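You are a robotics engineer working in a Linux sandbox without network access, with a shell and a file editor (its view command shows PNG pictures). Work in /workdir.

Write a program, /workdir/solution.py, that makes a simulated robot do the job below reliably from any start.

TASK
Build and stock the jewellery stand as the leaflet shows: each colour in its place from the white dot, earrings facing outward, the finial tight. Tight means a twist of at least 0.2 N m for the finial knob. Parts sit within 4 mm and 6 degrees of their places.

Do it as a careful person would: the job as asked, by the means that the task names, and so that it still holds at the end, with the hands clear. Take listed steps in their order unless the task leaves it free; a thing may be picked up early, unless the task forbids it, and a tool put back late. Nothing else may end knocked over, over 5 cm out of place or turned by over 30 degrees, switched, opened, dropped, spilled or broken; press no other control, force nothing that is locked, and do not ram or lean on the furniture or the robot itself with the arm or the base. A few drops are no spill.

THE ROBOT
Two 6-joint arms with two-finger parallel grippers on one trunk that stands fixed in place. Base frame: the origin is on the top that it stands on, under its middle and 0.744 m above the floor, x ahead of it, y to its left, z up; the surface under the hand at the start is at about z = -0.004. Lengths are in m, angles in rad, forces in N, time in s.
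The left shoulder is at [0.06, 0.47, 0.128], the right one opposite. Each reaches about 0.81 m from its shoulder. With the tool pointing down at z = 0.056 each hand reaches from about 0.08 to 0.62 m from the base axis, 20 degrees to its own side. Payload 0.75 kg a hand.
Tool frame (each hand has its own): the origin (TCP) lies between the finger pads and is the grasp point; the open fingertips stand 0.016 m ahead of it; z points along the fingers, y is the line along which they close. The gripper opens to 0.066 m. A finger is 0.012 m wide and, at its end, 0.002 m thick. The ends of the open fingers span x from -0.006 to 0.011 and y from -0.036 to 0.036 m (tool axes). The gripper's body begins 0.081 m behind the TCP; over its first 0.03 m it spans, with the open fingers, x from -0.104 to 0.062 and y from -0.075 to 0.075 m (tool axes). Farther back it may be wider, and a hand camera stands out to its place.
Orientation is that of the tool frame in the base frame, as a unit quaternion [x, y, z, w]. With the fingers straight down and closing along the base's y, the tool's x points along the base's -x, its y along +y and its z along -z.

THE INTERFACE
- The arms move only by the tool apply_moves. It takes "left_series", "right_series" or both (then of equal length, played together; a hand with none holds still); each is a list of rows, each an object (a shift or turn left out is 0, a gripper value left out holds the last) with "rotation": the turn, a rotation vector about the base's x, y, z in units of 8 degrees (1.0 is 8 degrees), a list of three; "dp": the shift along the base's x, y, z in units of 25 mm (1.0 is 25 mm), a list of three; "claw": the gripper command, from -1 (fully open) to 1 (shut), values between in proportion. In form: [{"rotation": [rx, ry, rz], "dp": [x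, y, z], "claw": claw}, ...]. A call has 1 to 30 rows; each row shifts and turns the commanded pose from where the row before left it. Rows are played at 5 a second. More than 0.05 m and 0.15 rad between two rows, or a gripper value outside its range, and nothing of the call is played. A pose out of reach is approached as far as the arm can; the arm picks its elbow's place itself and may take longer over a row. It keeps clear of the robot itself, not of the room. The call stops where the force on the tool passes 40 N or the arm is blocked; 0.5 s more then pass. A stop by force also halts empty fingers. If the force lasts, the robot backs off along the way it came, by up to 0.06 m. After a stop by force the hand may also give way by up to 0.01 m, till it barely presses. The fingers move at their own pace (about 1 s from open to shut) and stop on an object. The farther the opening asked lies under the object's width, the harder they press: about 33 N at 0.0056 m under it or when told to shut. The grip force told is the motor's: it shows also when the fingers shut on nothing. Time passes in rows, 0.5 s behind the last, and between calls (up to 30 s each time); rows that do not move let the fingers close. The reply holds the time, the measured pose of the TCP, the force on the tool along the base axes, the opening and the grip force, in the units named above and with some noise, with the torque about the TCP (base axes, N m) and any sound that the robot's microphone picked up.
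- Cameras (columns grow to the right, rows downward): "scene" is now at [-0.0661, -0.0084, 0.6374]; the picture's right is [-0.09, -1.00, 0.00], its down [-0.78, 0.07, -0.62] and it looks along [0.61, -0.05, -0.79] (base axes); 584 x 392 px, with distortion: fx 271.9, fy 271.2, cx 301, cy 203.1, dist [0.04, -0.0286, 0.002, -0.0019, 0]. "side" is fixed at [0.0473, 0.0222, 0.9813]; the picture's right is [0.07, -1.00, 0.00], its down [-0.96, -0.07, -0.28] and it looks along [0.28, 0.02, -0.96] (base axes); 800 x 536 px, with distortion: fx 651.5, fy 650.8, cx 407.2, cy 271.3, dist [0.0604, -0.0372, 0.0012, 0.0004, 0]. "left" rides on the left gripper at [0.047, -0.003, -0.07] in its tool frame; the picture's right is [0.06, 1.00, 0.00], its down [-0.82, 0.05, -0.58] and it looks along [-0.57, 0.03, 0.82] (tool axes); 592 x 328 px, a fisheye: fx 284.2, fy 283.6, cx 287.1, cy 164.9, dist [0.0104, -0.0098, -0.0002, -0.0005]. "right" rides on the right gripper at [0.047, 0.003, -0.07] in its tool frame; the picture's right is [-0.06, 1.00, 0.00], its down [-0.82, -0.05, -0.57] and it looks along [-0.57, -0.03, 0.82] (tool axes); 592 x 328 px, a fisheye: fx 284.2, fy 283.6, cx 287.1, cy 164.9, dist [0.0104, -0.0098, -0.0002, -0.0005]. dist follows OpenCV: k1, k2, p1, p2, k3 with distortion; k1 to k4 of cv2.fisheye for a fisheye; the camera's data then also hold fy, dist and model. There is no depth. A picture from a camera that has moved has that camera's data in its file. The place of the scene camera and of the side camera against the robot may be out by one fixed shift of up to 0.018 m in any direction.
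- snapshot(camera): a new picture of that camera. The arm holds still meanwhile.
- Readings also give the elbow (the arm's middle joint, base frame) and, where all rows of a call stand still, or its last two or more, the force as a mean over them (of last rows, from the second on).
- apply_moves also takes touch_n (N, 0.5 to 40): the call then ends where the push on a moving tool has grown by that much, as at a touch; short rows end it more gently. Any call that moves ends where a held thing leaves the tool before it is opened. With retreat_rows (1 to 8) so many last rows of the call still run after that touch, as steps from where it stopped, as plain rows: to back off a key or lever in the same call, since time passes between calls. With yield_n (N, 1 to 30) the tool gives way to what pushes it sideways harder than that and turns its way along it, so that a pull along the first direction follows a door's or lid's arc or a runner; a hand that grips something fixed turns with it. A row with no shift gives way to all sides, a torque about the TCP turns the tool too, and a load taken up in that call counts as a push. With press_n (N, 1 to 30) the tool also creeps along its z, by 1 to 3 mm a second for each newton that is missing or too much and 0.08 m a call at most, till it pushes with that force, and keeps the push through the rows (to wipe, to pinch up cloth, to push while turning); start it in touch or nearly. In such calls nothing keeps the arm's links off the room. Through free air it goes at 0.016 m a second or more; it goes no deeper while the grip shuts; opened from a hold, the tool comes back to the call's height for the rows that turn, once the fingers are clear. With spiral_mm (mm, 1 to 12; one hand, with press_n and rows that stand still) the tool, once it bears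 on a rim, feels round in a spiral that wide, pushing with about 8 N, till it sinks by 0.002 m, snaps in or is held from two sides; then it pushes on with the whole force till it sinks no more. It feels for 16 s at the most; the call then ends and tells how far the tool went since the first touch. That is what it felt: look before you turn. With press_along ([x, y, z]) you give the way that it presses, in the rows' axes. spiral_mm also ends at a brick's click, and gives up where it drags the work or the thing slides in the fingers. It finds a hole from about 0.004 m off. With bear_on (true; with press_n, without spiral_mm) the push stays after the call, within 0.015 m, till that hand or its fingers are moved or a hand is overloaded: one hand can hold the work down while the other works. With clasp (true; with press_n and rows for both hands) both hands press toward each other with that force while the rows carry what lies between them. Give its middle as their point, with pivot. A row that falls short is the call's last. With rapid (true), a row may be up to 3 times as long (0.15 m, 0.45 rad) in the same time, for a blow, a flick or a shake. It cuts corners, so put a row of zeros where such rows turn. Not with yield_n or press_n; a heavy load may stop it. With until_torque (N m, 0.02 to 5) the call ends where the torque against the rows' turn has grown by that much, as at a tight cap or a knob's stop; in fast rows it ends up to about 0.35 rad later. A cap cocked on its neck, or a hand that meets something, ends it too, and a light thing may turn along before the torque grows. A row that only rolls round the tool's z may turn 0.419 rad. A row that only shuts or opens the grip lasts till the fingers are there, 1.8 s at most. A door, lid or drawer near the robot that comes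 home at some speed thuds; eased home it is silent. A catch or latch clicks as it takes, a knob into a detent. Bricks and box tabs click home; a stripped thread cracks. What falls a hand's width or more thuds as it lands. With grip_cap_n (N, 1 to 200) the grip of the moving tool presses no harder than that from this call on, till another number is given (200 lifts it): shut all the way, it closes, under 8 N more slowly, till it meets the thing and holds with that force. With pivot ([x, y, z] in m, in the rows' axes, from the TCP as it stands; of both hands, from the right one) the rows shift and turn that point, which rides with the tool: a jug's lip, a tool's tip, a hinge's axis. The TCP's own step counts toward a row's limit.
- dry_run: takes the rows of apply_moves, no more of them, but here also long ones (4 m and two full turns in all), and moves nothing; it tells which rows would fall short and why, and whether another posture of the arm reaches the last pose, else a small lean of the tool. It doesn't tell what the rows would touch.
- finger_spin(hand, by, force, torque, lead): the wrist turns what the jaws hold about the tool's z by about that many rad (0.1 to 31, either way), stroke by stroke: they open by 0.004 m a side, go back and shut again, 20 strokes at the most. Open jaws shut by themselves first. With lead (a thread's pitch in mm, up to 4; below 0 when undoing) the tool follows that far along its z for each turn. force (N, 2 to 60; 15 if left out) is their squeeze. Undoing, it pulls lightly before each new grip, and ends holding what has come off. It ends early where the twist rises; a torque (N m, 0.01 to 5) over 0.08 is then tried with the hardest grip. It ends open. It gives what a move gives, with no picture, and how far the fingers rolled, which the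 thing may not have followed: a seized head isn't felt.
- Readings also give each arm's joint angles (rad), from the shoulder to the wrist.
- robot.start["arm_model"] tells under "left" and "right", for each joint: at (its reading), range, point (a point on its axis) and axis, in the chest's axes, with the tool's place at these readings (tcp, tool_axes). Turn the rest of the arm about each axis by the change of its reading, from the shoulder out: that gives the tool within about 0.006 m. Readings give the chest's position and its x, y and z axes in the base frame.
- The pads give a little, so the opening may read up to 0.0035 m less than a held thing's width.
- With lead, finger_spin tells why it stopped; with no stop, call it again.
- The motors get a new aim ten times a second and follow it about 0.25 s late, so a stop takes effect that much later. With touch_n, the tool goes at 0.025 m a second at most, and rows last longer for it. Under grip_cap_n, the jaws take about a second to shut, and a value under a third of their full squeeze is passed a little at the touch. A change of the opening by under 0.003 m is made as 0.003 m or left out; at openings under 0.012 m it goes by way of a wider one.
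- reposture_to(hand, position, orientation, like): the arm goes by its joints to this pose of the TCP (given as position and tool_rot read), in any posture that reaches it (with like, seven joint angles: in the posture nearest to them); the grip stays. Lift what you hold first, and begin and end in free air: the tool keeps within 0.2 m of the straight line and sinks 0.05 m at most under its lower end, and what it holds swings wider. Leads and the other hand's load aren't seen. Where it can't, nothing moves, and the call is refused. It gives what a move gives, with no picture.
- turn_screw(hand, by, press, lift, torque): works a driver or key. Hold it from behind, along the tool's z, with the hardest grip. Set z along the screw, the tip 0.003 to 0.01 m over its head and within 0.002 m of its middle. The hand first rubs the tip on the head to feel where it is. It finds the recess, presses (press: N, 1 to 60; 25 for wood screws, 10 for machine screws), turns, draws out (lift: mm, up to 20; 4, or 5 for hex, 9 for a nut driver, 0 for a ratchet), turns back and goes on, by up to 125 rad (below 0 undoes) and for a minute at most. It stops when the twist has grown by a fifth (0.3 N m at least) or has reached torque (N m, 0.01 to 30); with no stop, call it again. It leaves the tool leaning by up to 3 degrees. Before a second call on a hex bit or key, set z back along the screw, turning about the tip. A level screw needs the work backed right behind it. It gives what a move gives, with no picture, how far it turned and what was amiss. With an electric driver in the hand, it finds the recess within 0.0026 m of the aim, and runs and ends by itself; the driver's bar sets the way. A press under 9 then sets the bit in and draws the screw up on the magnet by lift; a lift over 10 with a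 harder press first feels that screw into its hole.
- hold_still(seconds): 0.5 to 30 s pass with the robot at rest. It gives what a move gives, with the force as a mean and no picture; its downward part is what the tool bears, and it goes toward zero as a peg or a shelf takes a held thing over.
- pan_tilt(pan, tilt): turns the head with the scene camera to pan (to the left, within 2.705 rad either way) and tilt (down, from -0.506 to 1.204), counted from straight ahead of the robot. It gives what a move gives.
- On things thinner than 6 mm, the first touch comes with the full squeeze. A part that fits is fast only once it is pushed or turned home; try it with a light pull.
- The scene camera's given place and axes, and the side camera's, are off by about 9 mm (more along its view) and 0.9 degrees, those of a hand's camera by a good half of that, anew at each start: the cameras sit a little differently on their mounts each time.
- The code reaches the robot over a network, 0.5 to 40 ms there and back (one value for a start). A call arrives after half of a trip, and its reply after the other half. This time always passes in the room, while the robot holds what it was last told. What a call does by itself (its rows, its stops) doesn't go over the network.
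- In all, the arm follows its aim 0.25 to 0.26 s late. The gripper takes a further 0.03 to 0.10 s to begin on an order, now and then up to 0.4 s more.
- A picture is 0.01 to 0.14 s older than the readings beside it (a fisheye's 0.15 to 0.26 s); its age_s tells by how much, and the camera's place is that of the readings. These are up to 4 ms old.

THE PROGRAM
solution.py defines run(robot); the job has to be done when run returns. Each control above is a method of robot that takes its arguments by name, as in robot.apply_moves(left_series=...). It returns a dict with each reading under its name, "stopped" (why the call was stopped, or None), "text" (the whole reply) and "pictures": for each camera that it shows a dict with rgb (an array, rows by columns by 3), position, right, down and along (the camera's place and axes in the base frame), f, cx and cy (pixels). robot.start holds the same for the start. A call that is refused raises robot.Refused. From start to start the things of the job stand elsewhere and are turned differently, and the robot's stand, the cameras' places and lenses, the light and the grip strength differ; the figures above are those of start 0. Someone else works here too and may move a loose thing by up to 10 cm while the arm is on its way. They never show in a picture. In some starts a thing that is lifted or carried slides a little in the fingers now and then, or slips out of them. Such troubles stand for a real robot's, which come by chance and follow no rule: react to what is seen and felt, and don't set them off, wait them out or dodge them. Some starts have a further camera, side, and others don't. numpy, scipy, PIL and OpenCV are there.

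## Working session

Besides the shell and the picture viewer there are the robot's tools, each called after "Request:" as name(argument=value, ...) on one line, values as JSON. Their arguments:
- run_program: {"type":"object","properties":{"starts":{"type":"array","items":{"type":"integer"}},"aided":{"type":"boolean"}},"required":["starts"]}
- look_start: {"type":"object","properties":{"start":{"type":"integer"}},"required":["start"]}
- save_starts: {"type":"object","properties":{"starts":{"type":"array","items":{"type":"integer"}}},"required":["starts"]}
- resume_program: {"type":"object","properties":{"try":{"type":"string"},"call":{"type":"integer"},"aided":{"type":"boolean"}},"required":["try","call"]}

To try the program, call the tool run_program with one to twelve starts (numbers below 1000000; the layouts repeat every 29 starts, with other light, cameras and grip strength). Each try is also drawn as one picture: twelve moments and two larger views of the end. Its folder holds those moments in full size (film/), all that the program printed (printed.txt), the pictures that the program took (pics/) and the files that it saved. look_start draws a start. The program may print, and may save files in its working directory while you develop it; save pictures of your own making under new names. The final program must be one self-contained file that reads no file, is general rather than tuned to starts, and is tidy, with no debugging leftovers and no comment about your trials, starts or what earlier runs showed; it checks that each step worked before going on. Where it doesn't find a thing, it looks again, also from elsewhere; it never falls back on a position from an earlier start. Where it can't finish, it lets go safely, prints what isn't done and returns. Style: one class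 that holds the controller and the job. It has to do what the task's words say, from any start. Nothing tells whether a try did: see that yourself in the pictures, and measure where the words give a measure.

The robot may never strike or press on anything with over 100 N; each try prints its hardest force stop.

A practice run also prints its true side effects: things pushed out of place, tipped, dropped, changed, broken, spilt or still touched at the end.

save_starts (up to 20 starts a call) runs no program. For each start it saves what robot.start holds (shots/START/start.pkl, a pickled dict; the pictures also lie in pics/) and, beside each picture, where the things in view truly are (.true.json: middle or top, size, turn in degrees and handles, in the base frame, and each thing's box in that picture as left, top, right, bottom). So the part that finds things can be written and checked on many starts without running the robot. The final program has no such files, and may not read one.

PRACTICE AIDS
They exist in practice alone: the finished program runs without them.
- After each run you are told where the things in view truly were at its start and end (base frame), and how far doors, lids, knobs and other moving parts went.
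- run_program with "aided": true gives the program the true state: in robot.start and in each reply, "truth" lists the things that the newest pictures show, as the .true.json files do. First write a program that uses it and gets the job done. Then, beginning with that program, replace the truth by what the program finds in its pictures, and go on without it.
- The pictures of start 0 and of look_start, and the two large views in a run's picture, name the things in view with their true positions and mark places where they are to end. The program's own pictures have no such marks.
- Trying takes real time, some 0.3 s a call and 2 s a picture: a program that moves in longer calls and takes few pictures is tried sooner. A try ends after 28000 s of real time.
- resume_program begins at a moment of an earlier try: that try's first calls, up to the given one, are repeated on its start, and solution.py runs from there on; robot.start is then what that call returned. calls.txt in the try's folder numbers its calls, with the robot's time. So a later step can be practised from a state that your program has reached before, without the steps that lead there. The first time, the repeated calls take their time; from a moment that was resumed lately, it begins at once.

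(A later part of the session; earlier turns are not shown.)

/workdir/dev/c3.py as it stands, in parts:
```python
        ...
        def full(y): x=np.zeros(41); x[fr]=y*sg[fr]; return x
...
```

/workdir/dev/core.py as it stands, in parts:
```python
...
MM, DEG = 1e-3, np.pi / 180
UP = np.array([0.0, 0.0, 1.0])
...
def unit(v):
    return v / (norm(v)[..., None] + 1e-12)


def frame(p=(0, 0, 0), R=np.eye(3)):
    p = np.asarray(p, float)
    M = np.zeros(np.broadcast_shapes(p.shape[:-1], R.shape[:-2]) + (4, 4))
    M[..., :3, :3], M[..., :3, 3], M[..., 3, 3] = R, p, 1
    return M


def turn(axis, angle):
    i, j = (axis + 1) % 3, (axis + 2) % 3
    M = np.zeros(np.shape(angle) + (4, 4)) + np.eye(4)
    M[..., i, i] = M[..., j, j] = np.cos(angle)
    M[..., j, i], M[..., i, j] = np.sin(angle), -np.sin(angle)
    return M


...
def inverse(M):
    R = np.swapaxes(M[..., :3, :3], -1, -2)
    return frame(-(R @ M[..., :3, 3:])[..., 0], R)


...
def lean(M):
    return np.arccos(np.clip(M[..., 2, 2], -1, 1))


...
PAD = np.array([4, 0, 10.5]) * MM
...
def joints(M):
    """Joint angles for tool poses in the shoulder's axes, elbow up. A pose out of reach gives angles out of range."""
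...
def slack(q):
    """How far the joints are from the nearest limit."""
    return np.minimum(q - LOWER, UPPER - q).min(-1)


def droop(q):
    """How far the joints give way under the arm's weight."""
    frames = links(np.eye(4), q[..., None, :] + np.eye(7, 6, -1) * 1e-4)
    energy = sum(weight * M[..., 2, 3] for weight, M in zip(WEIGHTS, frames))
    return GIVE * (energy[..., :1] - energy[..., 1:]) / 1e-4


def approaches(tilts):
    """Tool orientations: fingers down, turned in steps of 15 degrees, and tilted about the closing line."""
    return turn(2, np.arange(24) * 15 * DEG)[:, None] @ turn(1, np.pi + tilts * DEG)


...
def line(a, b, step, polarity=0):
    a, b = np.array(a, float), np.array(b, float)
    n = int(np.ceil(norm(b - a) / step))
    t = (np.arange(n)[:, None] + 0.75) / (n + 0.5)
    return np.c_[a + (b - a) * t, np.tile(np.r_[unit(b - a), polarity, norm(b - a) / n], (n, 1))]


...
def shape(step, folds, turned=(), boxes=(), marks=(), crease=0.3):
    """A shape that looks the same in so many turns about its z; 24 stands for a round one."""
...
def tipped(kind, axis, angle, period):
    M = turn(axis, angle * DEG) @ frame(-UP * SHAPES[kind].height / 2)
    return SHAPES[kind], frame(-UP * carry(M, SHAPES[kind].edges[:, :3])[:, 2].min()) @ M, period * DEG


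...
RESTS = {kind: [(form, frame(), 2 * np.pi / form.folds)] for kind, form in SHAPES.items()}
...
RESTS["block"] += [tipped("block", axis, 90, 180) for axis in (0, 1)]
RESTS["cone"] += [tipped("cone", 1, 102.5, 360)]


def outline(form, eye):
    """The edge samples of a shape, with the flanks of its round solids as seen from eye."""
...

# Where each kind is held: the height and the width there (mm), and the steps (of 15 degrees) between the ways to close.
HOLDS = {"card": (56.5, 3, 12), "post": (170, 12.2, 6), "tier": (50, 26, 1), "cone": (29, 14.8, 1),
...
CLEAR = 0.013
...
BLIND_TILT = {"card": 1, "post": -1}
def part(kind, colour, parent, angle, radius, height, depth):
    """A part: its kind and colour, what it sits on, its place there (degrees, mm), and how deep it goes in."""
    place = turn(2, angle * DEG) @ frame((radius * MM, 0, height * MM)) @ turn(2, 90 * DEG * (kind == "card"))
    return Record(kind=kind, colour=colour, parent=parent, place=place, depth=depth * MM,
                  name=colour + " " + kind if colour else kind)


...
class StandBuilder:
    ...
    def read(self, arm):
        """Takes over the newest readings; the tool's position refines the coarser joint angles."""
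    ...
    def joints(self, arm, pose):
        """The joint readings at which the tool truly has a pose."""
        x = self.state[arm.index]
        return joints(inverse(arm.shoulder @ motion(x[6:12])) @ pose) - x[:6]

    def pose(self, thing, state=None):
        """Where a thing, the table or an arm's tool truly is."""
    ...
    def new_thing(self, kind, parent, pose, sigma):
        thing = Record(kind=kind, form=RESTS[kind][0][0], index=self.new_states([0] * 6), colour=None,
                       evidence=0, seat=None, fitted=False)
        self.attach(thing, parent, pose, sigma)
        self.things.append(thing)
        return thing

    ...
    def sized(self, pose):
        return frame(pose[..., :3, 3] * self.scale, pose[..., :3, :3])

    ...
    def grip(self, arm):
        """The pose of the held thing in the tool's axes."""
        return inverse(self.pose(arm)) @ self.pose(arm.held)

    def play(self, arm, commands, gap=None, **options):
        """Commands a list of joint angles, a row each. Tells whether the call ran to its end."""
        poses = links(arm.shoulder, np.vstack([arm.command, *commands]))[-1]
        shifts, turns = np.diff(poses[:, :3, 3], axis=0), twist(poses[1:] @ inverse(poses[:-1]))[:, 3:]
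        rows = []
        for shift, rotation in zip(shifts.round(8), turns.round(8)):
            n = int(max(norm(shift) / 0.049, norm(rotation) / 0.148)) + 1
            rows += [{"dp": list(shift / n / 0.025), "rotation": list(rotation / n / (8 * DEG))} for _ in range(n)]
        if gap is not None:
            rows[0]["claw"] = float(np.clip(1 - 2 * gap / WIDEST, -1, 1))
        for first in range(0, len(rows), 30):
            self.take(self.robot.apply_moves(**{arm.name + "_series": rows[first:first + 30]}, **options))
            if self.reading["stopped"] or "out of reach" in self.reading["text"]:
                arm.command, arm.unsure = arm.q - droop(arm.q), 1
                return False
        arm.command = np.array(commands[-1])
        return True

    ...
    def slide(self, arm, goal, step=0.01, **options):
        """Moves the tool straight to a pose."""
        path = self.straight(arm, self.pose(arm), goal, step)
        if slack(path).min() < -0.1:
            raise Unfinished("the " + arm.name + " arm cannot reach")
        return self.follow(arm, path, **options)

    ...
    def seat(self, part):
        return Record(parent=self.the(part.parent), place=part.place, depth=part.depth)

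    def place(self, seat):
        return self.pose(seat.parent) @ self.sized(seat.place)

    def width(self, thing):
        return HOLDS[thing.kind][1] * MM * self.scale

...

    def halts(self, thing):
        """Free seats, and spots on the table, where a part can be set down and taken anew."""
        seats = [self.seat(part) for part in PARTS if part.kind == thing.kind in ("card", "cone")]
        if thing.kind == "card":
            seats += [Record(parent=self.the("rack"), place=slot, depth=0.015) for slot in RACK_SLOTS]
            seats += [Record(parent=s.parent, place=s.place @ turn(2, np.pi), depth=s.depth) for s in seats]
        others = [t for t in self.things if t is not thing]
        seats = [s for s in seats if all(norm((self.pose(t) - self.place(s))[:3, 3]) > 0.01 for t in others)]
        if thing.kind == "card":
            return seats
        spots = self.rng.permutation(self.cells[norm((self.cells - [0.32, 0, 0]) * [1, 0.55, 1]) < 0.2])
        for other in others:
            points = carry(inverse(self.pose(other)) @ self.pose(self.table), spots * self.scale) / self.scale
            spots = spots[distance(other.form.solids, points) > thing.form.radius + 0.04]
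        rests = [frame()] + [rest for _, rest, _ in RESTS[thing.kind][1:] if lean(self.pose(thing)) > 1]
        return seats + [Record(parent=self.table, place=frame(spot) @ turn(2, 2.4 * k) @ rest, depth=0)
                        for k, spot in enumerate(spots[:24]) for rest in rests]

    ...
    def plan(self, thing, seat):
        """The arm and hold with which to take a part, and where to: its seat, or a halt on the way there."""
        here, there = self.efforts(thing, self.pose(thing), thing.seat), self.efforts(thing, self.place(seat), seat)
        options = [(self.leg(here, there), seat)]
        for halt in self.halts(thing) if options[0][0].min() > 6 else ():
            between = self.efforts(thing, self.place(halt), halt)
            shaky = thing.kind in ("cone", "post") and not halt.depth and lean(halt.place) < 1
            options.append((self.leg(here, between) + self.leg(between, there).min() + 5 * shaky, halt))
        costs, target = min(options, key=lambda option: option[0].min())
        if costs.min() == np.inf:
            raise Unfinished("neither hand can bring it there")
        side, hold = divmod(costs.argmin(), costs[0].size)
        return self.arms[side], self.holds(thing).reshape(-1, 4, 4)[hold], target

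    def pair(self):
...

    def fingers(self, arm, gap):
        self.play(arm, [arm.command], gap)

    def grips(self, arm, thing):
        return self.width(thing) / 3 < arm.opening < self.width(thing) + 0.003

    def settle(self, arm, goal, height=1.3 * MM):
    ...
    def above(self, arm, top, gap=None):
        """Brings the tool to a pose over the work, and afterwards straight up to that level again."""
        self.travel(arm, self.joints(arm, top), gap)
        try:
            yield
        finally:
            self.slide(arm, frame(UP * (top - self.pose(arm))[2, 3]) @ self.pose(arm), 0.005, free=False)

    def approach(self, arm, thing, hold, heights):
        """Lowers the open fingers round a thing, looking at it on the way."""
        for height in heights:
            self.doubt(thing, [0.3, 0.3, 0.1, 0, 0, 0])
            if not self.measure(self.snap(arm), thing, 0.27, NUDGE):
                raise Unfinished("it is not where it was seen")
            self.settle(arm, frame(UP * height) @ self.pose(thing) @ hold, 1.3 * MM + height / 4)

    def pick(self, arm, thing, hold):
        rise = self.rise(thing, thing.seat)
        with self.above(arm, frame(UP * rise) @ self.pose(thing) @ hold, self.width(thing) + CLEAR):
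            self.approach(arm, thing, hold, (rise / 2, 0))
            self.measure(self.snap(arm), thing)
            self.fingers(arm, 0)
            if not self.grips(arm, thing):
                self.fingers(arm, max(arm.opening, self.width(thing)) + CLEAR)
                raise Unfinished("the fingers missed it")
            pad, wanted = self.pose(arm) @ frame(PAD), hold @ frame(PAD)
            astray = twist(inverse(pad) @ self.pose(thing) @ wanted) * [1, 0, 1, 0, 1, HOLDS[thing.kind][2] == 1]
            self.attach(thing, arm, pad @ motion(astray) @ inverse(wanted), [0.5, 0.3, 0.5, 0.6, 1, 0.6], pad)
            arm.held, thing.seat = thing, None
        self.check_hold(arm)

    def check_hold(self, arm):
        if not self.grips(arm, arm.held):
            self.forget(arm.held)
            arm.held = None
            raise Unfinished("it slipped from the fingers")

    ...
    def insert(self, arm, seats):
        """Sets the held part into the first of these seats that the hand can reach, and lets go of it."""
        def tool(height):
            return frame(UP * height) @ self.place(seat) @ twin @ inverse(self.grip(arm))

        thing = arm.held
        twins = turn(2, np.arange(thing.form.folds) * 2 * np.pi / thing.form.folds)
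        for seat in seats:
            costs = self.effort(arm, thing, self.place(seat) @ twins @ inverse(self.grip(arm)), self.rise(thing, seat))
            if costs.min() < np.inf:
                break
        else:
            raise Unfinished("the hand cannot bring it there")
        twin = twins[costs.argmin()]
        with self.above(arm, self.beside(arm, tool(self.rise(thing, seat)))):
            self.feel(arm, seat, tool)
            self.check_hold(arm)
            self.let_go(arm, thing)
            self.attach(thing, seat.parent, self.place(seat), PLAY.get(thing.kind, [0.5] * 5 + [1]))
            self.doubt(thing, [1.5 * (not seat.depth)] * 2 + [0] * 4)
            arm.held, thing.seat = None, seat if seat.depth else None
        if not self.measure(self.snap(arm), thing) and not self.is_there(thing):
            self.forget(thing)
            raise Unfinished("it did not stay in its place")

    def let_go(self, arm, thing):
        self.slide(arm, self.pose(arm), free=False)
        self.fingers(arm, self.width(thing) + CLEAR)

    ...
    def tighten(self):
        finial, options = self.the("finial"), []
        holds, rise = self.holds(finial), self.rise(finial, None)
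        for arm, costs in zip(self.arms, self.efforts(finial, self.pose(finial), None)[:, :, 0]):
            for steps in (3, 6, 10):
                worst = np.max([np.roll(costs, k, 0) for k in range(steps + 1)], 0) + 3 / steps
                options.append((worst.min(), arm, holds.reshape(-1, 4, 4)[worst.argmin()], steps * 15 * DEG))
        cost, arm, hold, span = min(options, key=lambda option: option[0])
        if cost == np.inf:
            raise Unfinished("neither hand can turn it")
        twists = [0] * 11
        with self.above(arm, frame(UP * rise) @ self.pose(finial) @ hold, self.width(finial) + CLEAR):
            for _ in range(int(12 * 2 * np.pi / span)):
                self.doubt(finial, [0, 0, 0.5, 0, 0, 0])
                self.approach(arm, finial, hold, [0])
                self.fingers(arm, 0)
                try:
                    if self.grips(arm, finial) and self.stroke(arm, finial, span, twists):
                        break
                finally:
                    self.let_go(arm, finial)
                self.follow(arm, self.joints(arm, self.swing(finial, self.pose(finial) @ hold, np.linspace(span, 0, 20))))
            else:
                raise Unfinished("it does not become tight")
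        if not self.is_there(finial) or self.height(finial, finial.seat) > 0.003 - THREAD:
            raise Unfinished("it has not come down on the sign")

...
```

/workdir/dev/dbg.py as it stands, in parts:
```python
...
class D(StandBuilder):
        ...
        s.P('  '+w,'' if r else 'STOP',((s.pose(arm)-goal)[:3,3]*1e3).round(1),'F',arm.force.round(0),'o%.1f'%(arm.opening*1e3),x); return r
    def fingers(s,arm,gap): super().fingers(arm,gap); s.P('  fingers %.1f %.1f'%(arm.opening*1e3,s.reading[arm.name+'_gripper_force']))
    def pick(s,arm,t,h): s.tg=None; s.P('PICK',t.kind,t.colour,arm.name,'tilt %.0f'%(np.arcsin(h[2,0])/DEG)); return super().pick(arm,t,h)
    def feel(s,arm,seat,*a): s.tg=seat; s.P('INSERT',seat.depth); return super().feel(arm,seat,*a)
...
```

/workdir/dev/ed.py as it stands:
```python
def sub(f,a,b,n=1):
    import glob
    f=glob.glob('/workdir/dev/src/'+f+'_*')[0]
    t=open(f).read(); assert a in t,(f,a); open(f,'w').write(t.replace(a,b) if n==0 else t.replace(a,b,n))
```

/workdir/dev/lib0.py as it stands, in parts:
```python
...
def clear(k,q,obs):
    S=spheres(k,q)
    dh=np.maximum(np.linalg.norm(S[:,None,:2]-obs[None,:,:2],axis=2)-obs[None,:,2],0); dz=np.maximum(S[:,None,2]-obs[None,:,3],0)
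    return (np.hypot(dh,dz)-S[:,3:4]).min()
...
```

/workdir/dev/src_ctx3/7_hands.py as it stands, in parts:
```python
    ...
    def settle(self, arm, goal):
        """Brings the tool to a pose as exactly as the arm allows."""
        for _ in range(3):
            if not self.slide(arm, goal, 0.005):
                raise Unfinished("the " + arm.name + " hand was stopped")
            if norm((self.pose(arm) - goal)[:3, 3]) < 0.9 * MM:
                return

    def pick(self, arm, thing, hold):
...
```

View /workdir/runs/022_start32/film.png

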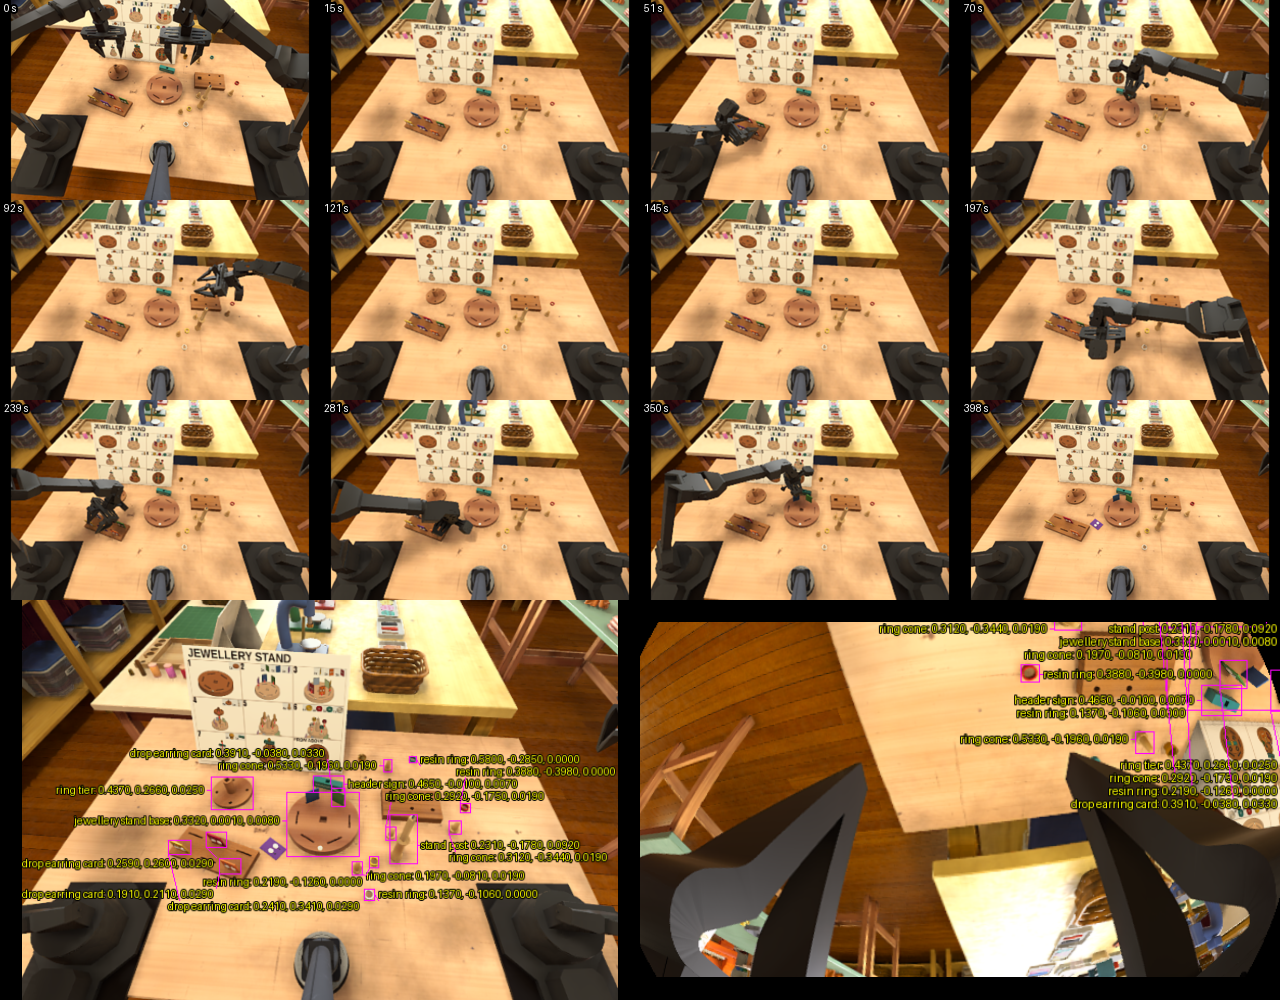

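```bash
cd /workdir/dev; cat p1.py; python - <<'E'
from ed import sub
sub('1','''def approaches(tilts):
    """Tool orientations: fingers down, turned in steps of 15 degrees, and tilted about the closing line."""
    return turn(2, np.arange(24) * 15 * DEG)[:, None] @ turn(1, np.pi + tilts * DEG)
''','''def approaches(tilts, ways=range(0, 360, 15)):
    """Tool orientations: fingers down, turned several ways, and tilted about the closing line (degrees)."""
    return turn(2, np.array(ways) * DEG)[:, None] @ turn(1, np.pi + np.array(tilts) * DEG)


def raised(tool, height):
    """A tool pose drawn back as nearly upward as the fingers' faces allow."""
    return frame(unit(UP - tool[..., :3, 1] * tool[..., 2:3, 1]) * height) @ tool
''')
t=open('src/3z_job.py').read()
a=t.index('# Where each kind is held'); b=t.index('PECKS =')
t=t[:a]+'''
def grasp(height, width, tilts, ways=range(0, 360, 15), edgewise=False):
    """A way to hold a part: the height and its width there (mm), and the tool's orientations (degrees).

    Edgewise, the fingertips pinch a thin part lightly and reach no farther than to its far face."""
    turns = approaches(sorted({sign * tilt for tilt in tilts for sign in (-1, 1)}), ways)
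    pads = frame((UP * height - 6.8 * edgewise * np.sign(turns[..., :3, 2]) * [0, 1, 0]) * MM) @ turns
    return Record(height=height * MM, width=width * MM, pads=pads, edgewise=edgewise, round=len(ways) > 4)


GRASPS = {"card": [grasp(56.5, 3, range(0, 61, 10), (0, 180)),
                   *(grasp(height, 40, range(30, 151, 10), (90, 270), True) for height in (50, 10))],
          "post": [grasp(170, 12.2, range(0, 131, 10), range(0, 360, 90))],
          "tier": [grasp(50, 26, range(0, 91, 10))],
          "cone": [grasp(29, 14.8, range(0, 111, 10)), grasp(13, 24.9, range(120, 161, 10))],
          "ring": [grasp(8.5, 23.3, range(0, 81, 10))],
          "sign": [grasp(16, 22, range(0, 81, 10), (0, 180))],
          "finial": [grasp(21, 26.8, range(0, 161, 10))]}
'''+t[b:]
open('src/3z_job.py','w').write(t)

t=open('src/7_hands.py').read()
a=t.index('    def width('); b=t.index('    def halts(')
t=t[:a]+'''    def gap(self, grasp):
        """The opening with which the fingers go round a part."""
        return grasp.width * self.scale + CLEAR

    def rise(self, thing, seat):
        """How far the hand must go up to have the part, or else the open fingers, clear."""
        return max(seat.depth if seat else 0, thing.form.height - GRASPS[thing.kind][0].height) + 0.02

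    def holds(self, thing, grasp):
        """The tool poses of a grasp in the part's axes, for each of the part's twin poses."""
        return (self.sized(grasp.pads) @ frame(-PAD)).reshape(thing.form.folds, -1, 4, 4)

    def effort(self, arm, thing, grasp, tools, rise):
        """How awkward it is to come down to each of these tool poses; infinite where it cannot be done."""
        q = np.array([self.joints(arm, raised(tools, up)) for up in (0, rise / 2, rise)])
        spare, cost, slant = slack(q).min(0), np.full(tools.shape[:-2], np.inf), abs(tools[..., 2, 1])
        able = (spare > 0.01) & (abs(q[2] - q[0]).max(-1) < 0.9) & (slant < 0.75) & (tools[..., 2, 2] < 0.2)
        held, arm.held = arm.held, None
        room = self.room(arm, q[:, able], self.gap(grasp), [thing], floor=-0.007).min(0)
        tilt, arm.held = np.arccos(-tools[able][:, 2, 2].clip(-1, 1)), held
        cramp = np.interp(room / MM, [-1, 4, 6, 12, 40], [20, 3, 2, 1, 0.3], left=np.inf)
        cost[able] = 0.08 / spare[able] + cramp + 2 * tilt ** 2 + 12 * slant[able] + 8 * grasp.edgewise
        return cost

    def efforts(self, thing, pose, seat):
        """The efforts for a part at a pose: by arm, by twin pose, and by hold through all its grasps."""
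        costs = []
        for grasp in GRASPS[thing.kind]:
            holds = self.holds(thing, grasp)
            blind = 1.5 * (holds[..., 2, 0] * BLIND_TILT.get(thing.kind, 0) > 0.05)
            costs.append([self.effort(arm, thing, grasp, pose @ holds, self.rise(thing, seat)) + blind for arm in self.arms])
        return np.concatenate(costs, 2)

'''+t[b:]
open('src/7_hands.py','w').write(t)
sub('7','''        side, hold = divmod(costs.argmin(), costs[0].size)
        return self.arms[side], self.holds(thing).reshape(-1, 4, 4)[hold], target
''','''        side, twin, index = np.unravel_index(costs.argmin(), costs.shape)
        thing.grasp, hold = [(g, hold) for g in GRASPS[thing.kind] for hold in self.holds(thing, g)[twin]][index]
        return self.arms[side], hold, target
''')
sub('7','''        if thing.kind == "card":
            return seats
''','''        if thing.kind == "card" and not thing.fallen:
            return seats
''')
sub('7','''        rests = [frame()] + [rest for _, rest, _ in RESTS[thing.kind][1:] if lean(self.pose(thing)) > 1]
''','''        rests = [rest for _, rest, _ in RESTS[thing.kind] if lean(rest) < 0.1 or lean(self.pose(thing)) > 0.3]
''')
sub('2','''RESTS["cone"] += [tipped("cone", 1, 102.5, 360)]
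''','''RESTS["cone"] += [tipped("cone", 1, 102.5, 360)]
RESTS["post"] += [tipped("post", 1, 90, 360)]
RESTS["card"] = [tipped("card", 0, -90, 180)]
''')
sub('7','''    def fingers(self, arm, gap):
        self.play(arm, [arm.command], gap)

    def grips(self, arm, thing):
        return self.width(thing) / 3 < arm.opening < self.width(thing) + 0.003
''','''    def fingers(self, arm, gap, gently=False):
        self.play(arm, [arm.command], gap, grip_cap_n=6 if gently else 200)

    def grips(self, arm, thing):
        return thing.grasp.width / 3 < arm.opening < thing.grasp.width * self.scale + 0.003
''')
sub('7','''frame(UP * height) @ self.pose(thing) @ hold, 1.3''','''raised(self.pose(thing) @ hold, height), 1.3''')
sub('7','''        rise = self.rise(thing, thing.seat)
        with self.above(arm, frame(UP * rise) @ self.pose(thing) @ hold, self.width(thing) + CLEAR):''','''        rise, grasp = self.rise(thing, thing.seat), thing.grasp
        with self.above(arm, raised(self.pose(thing) @ hold, rise), self.gap(grasp)):''')
sub('7','''            self.fingers(arm, 0)
            if not self.grips(arm, thing):
                self.fingers(arm, max(arm.opening, self.width(thing)) + CLEAR)''','''            for _ in range(3):
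                if grasp.edgewise and arm.force[2] < 5:
                    self.slide(arm, raised(self.pose(arm), -0.002), 0.003, free=False)
            self.fingers(arm, 0, grasp.edgewise)
            if not self.grips(arm, thing):
                self.fingers(arm, max(arm.opening + CLEAR, self.gap(grasp)))''')
sub('7','HOLDS[thing.kind][2] == 1]','grasp.round]')
sub('7','self.effort(arm, thing, self.place(seat) @ twins @ inverse(self.grip(arm)), self.rise(thing, seat))','self.effort(arm, thing, thing.grasp, self.place(seat) @ twins @ inverse(self.grip(arm)),\n                                self.rise(thing, seat))')
sub('7','self.fingers(arm, self.width(thing) + CLEAR)','self.fingers(arm, self.gap(thing.grasp))')
sub('7','self.holds(finial), self.rise','self.holds(finial, finial.grasp), self.rise')
sub('7','None)[:, :, 0]):','None)):')
sub('7','frame(UP * rise) @ self.pose(finial) @ hold, self.width(finial) + CLEAR)','raised(self.pose(finial) @ hold, rise), self.gap(finial.grasp))')
sub('4','seat=None, fitted=False)','seat=None, fitted=False, fallen=False)')
sub('5','''                arm.command, arm.unsure = arm.q - droop(arm.q), 1
''','''                arm.command, arm.unsure = arm.q - droop(arm.q), 1
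                self.check_hold(arm)
''')
sub('7','if not self.grips(arm, arm.held):','if arm.held and not self.grips(arm, arm.held):')
E
./build.sh; grep -n "HOLDS\|self.width" core.py
sed -i 's/def fingers(s,arm,gap): super().fingers(arm,gap)/def fingers(s,arm,gap,*a): super().fingers(arm,gap,*a)/; s/(np.arcsin(h\[2,0\])\/DEG))/(np.arctan2(h[2,0],-h[2,2])\/DEG),"w%.0f"%(t.grasp.width*1e3))/' dbg.py; grep -n "def pick" dbg.py
```

```text
"""planner on true layouts"""
from util import *
from truth import things
import sys,time
def world(n):
    d=pickle.load(open('/workdir/shots/%d/start.pkl'%n,'rb')); b=StandBuilder(Replay(dict(start=d))); T=things(n)
    tb=[t for t in T if kind(t)=='base'][0]; b.state[b.size]=tb['size'][0]/.196; b.state[b.table.index]=tb['foot_top_z'][0]; Z=[0]*6; rc=iter(RING_COLOURS)
    for t in T:
        if kind(t)=='card': continue
        M=tpose(t)
        if t['tilt']>20: M[2,3]=tb['foot_top_z'][0]; M=M@RESTS['cone'][1][1]
        x=b.new_thing(kind(t),b.table,M,Z)
        if x.kind=='ring': x.colour=next(rc)
    C=[t for t in T if kind(t)=='card']; R=turn(2,C[0]['yaw']*DEG); P=np.array([c['centre'] for c in C]); P[:,2]=tb['foot_top_z'][0]
    rack=b.new_thing('rack',b.table,frame(P.mean(0))@R@frame((-72.4/4*MM,0,0)),Z)
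    for s,c in zip(RACK_SLOTS,'yellow blue purple red orange green'.split()):
        x=b.new_thing('card',rack,b.pose(rack)@b.sized(s),Z); x.colour=c; x.seat=Record(parent=rack,place=s,depth=.015)
    return b
if __name__=='__main__':
  for n in map(int,sys.argv[1:]) if sys.argv[1:] else range(29):
    b=world(n); out=[]; t0=time.time()
    b.search=lambda:0
    while len(b.to_do)>1:
        pt,th=b.pair(); seat=b.seat(pt); o=pt.kind[:2]
        for leg in range(4):
            try: a,h,tg=b.plan(th,seat); o+=a.name[0].upper()+'%.0f'%(np.arccos(-h[2,2])/DEG/10)+('' if tg.depth else 'u' if lean(tg.place)<1 else 'l')
            except Unfinished: tg=seat; o+='!!!'
            b.attach(th,tg.parent,b.place(tg),[0]*6); th.seat=tg if tg.depth else None
            if tg is seat: break
        th.fitted=True; b.to_do=[p for p in b.to_do if p is not pt]
        if len(o)>4 or int(o[3])>3: out.append(o)
    print(n,*out,'%.0fs'%(time.time()-t0))
20:    def pick(s,arm,t,h): s.tg=None; s.P('PICK',t.kind,t.colour,arm.name,'tilt %.0f'%(np.arctan2(h[2,0],-h[2,2])/DEG),"w%.0f"%(t.grasp.width*1e3)); return super().pick(arm,t,h)
```

```bash
cd /workdir && ls dev dev/src && wc -l dev/src/*.py
```

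```text
dev:
__pycache__
ba.py
bm0.py
bm1.py
bm2.py
build.sh
c1.py
c2.py
c3.py
collect.py
core.py
d1.py
d2.py
d3.py
d4.py
d5.py
d6.py
dbg.py
e1.py
e2.py
e3.py
e4.py
e5.py
ed.py
f1.py
f2.py
f3.py
f4.py
f5.py
fr.py
g1.py
g2.py
g3.py
g4.py
g5.py
g6.py
g7.py
geo.py
j1.py
k0.py
l1.py
l2.py
lib0.py
mont.py
ov.py
p1.py
p2.py
p3.py
p4.py
raw.py
rec.py
rp.py
sh.py
sm.py
sol_dev.py
src
src_ctx3
src_ctx4
truth.py
up.py
util.py
vis0.py

dev/src:
1_geom.py
2_shapes.py
3_vision.py
3z_job.py
4_est.py
5_move.py
6_find.py
7_hands.py
8_work.py
  142 dev/src/1_geom.py
  144 dev/src/2_shapes.py
  236 dev/src/3_vision.py
   56 dev/src/3z_job.py
  191 dev/src/4_est.py
  161 dev/src/5_move.py
  234 dev/src/6_find.py
  298 dev/src/7_hands.py
   52 dev/src/8_work.py
 1514 total
```

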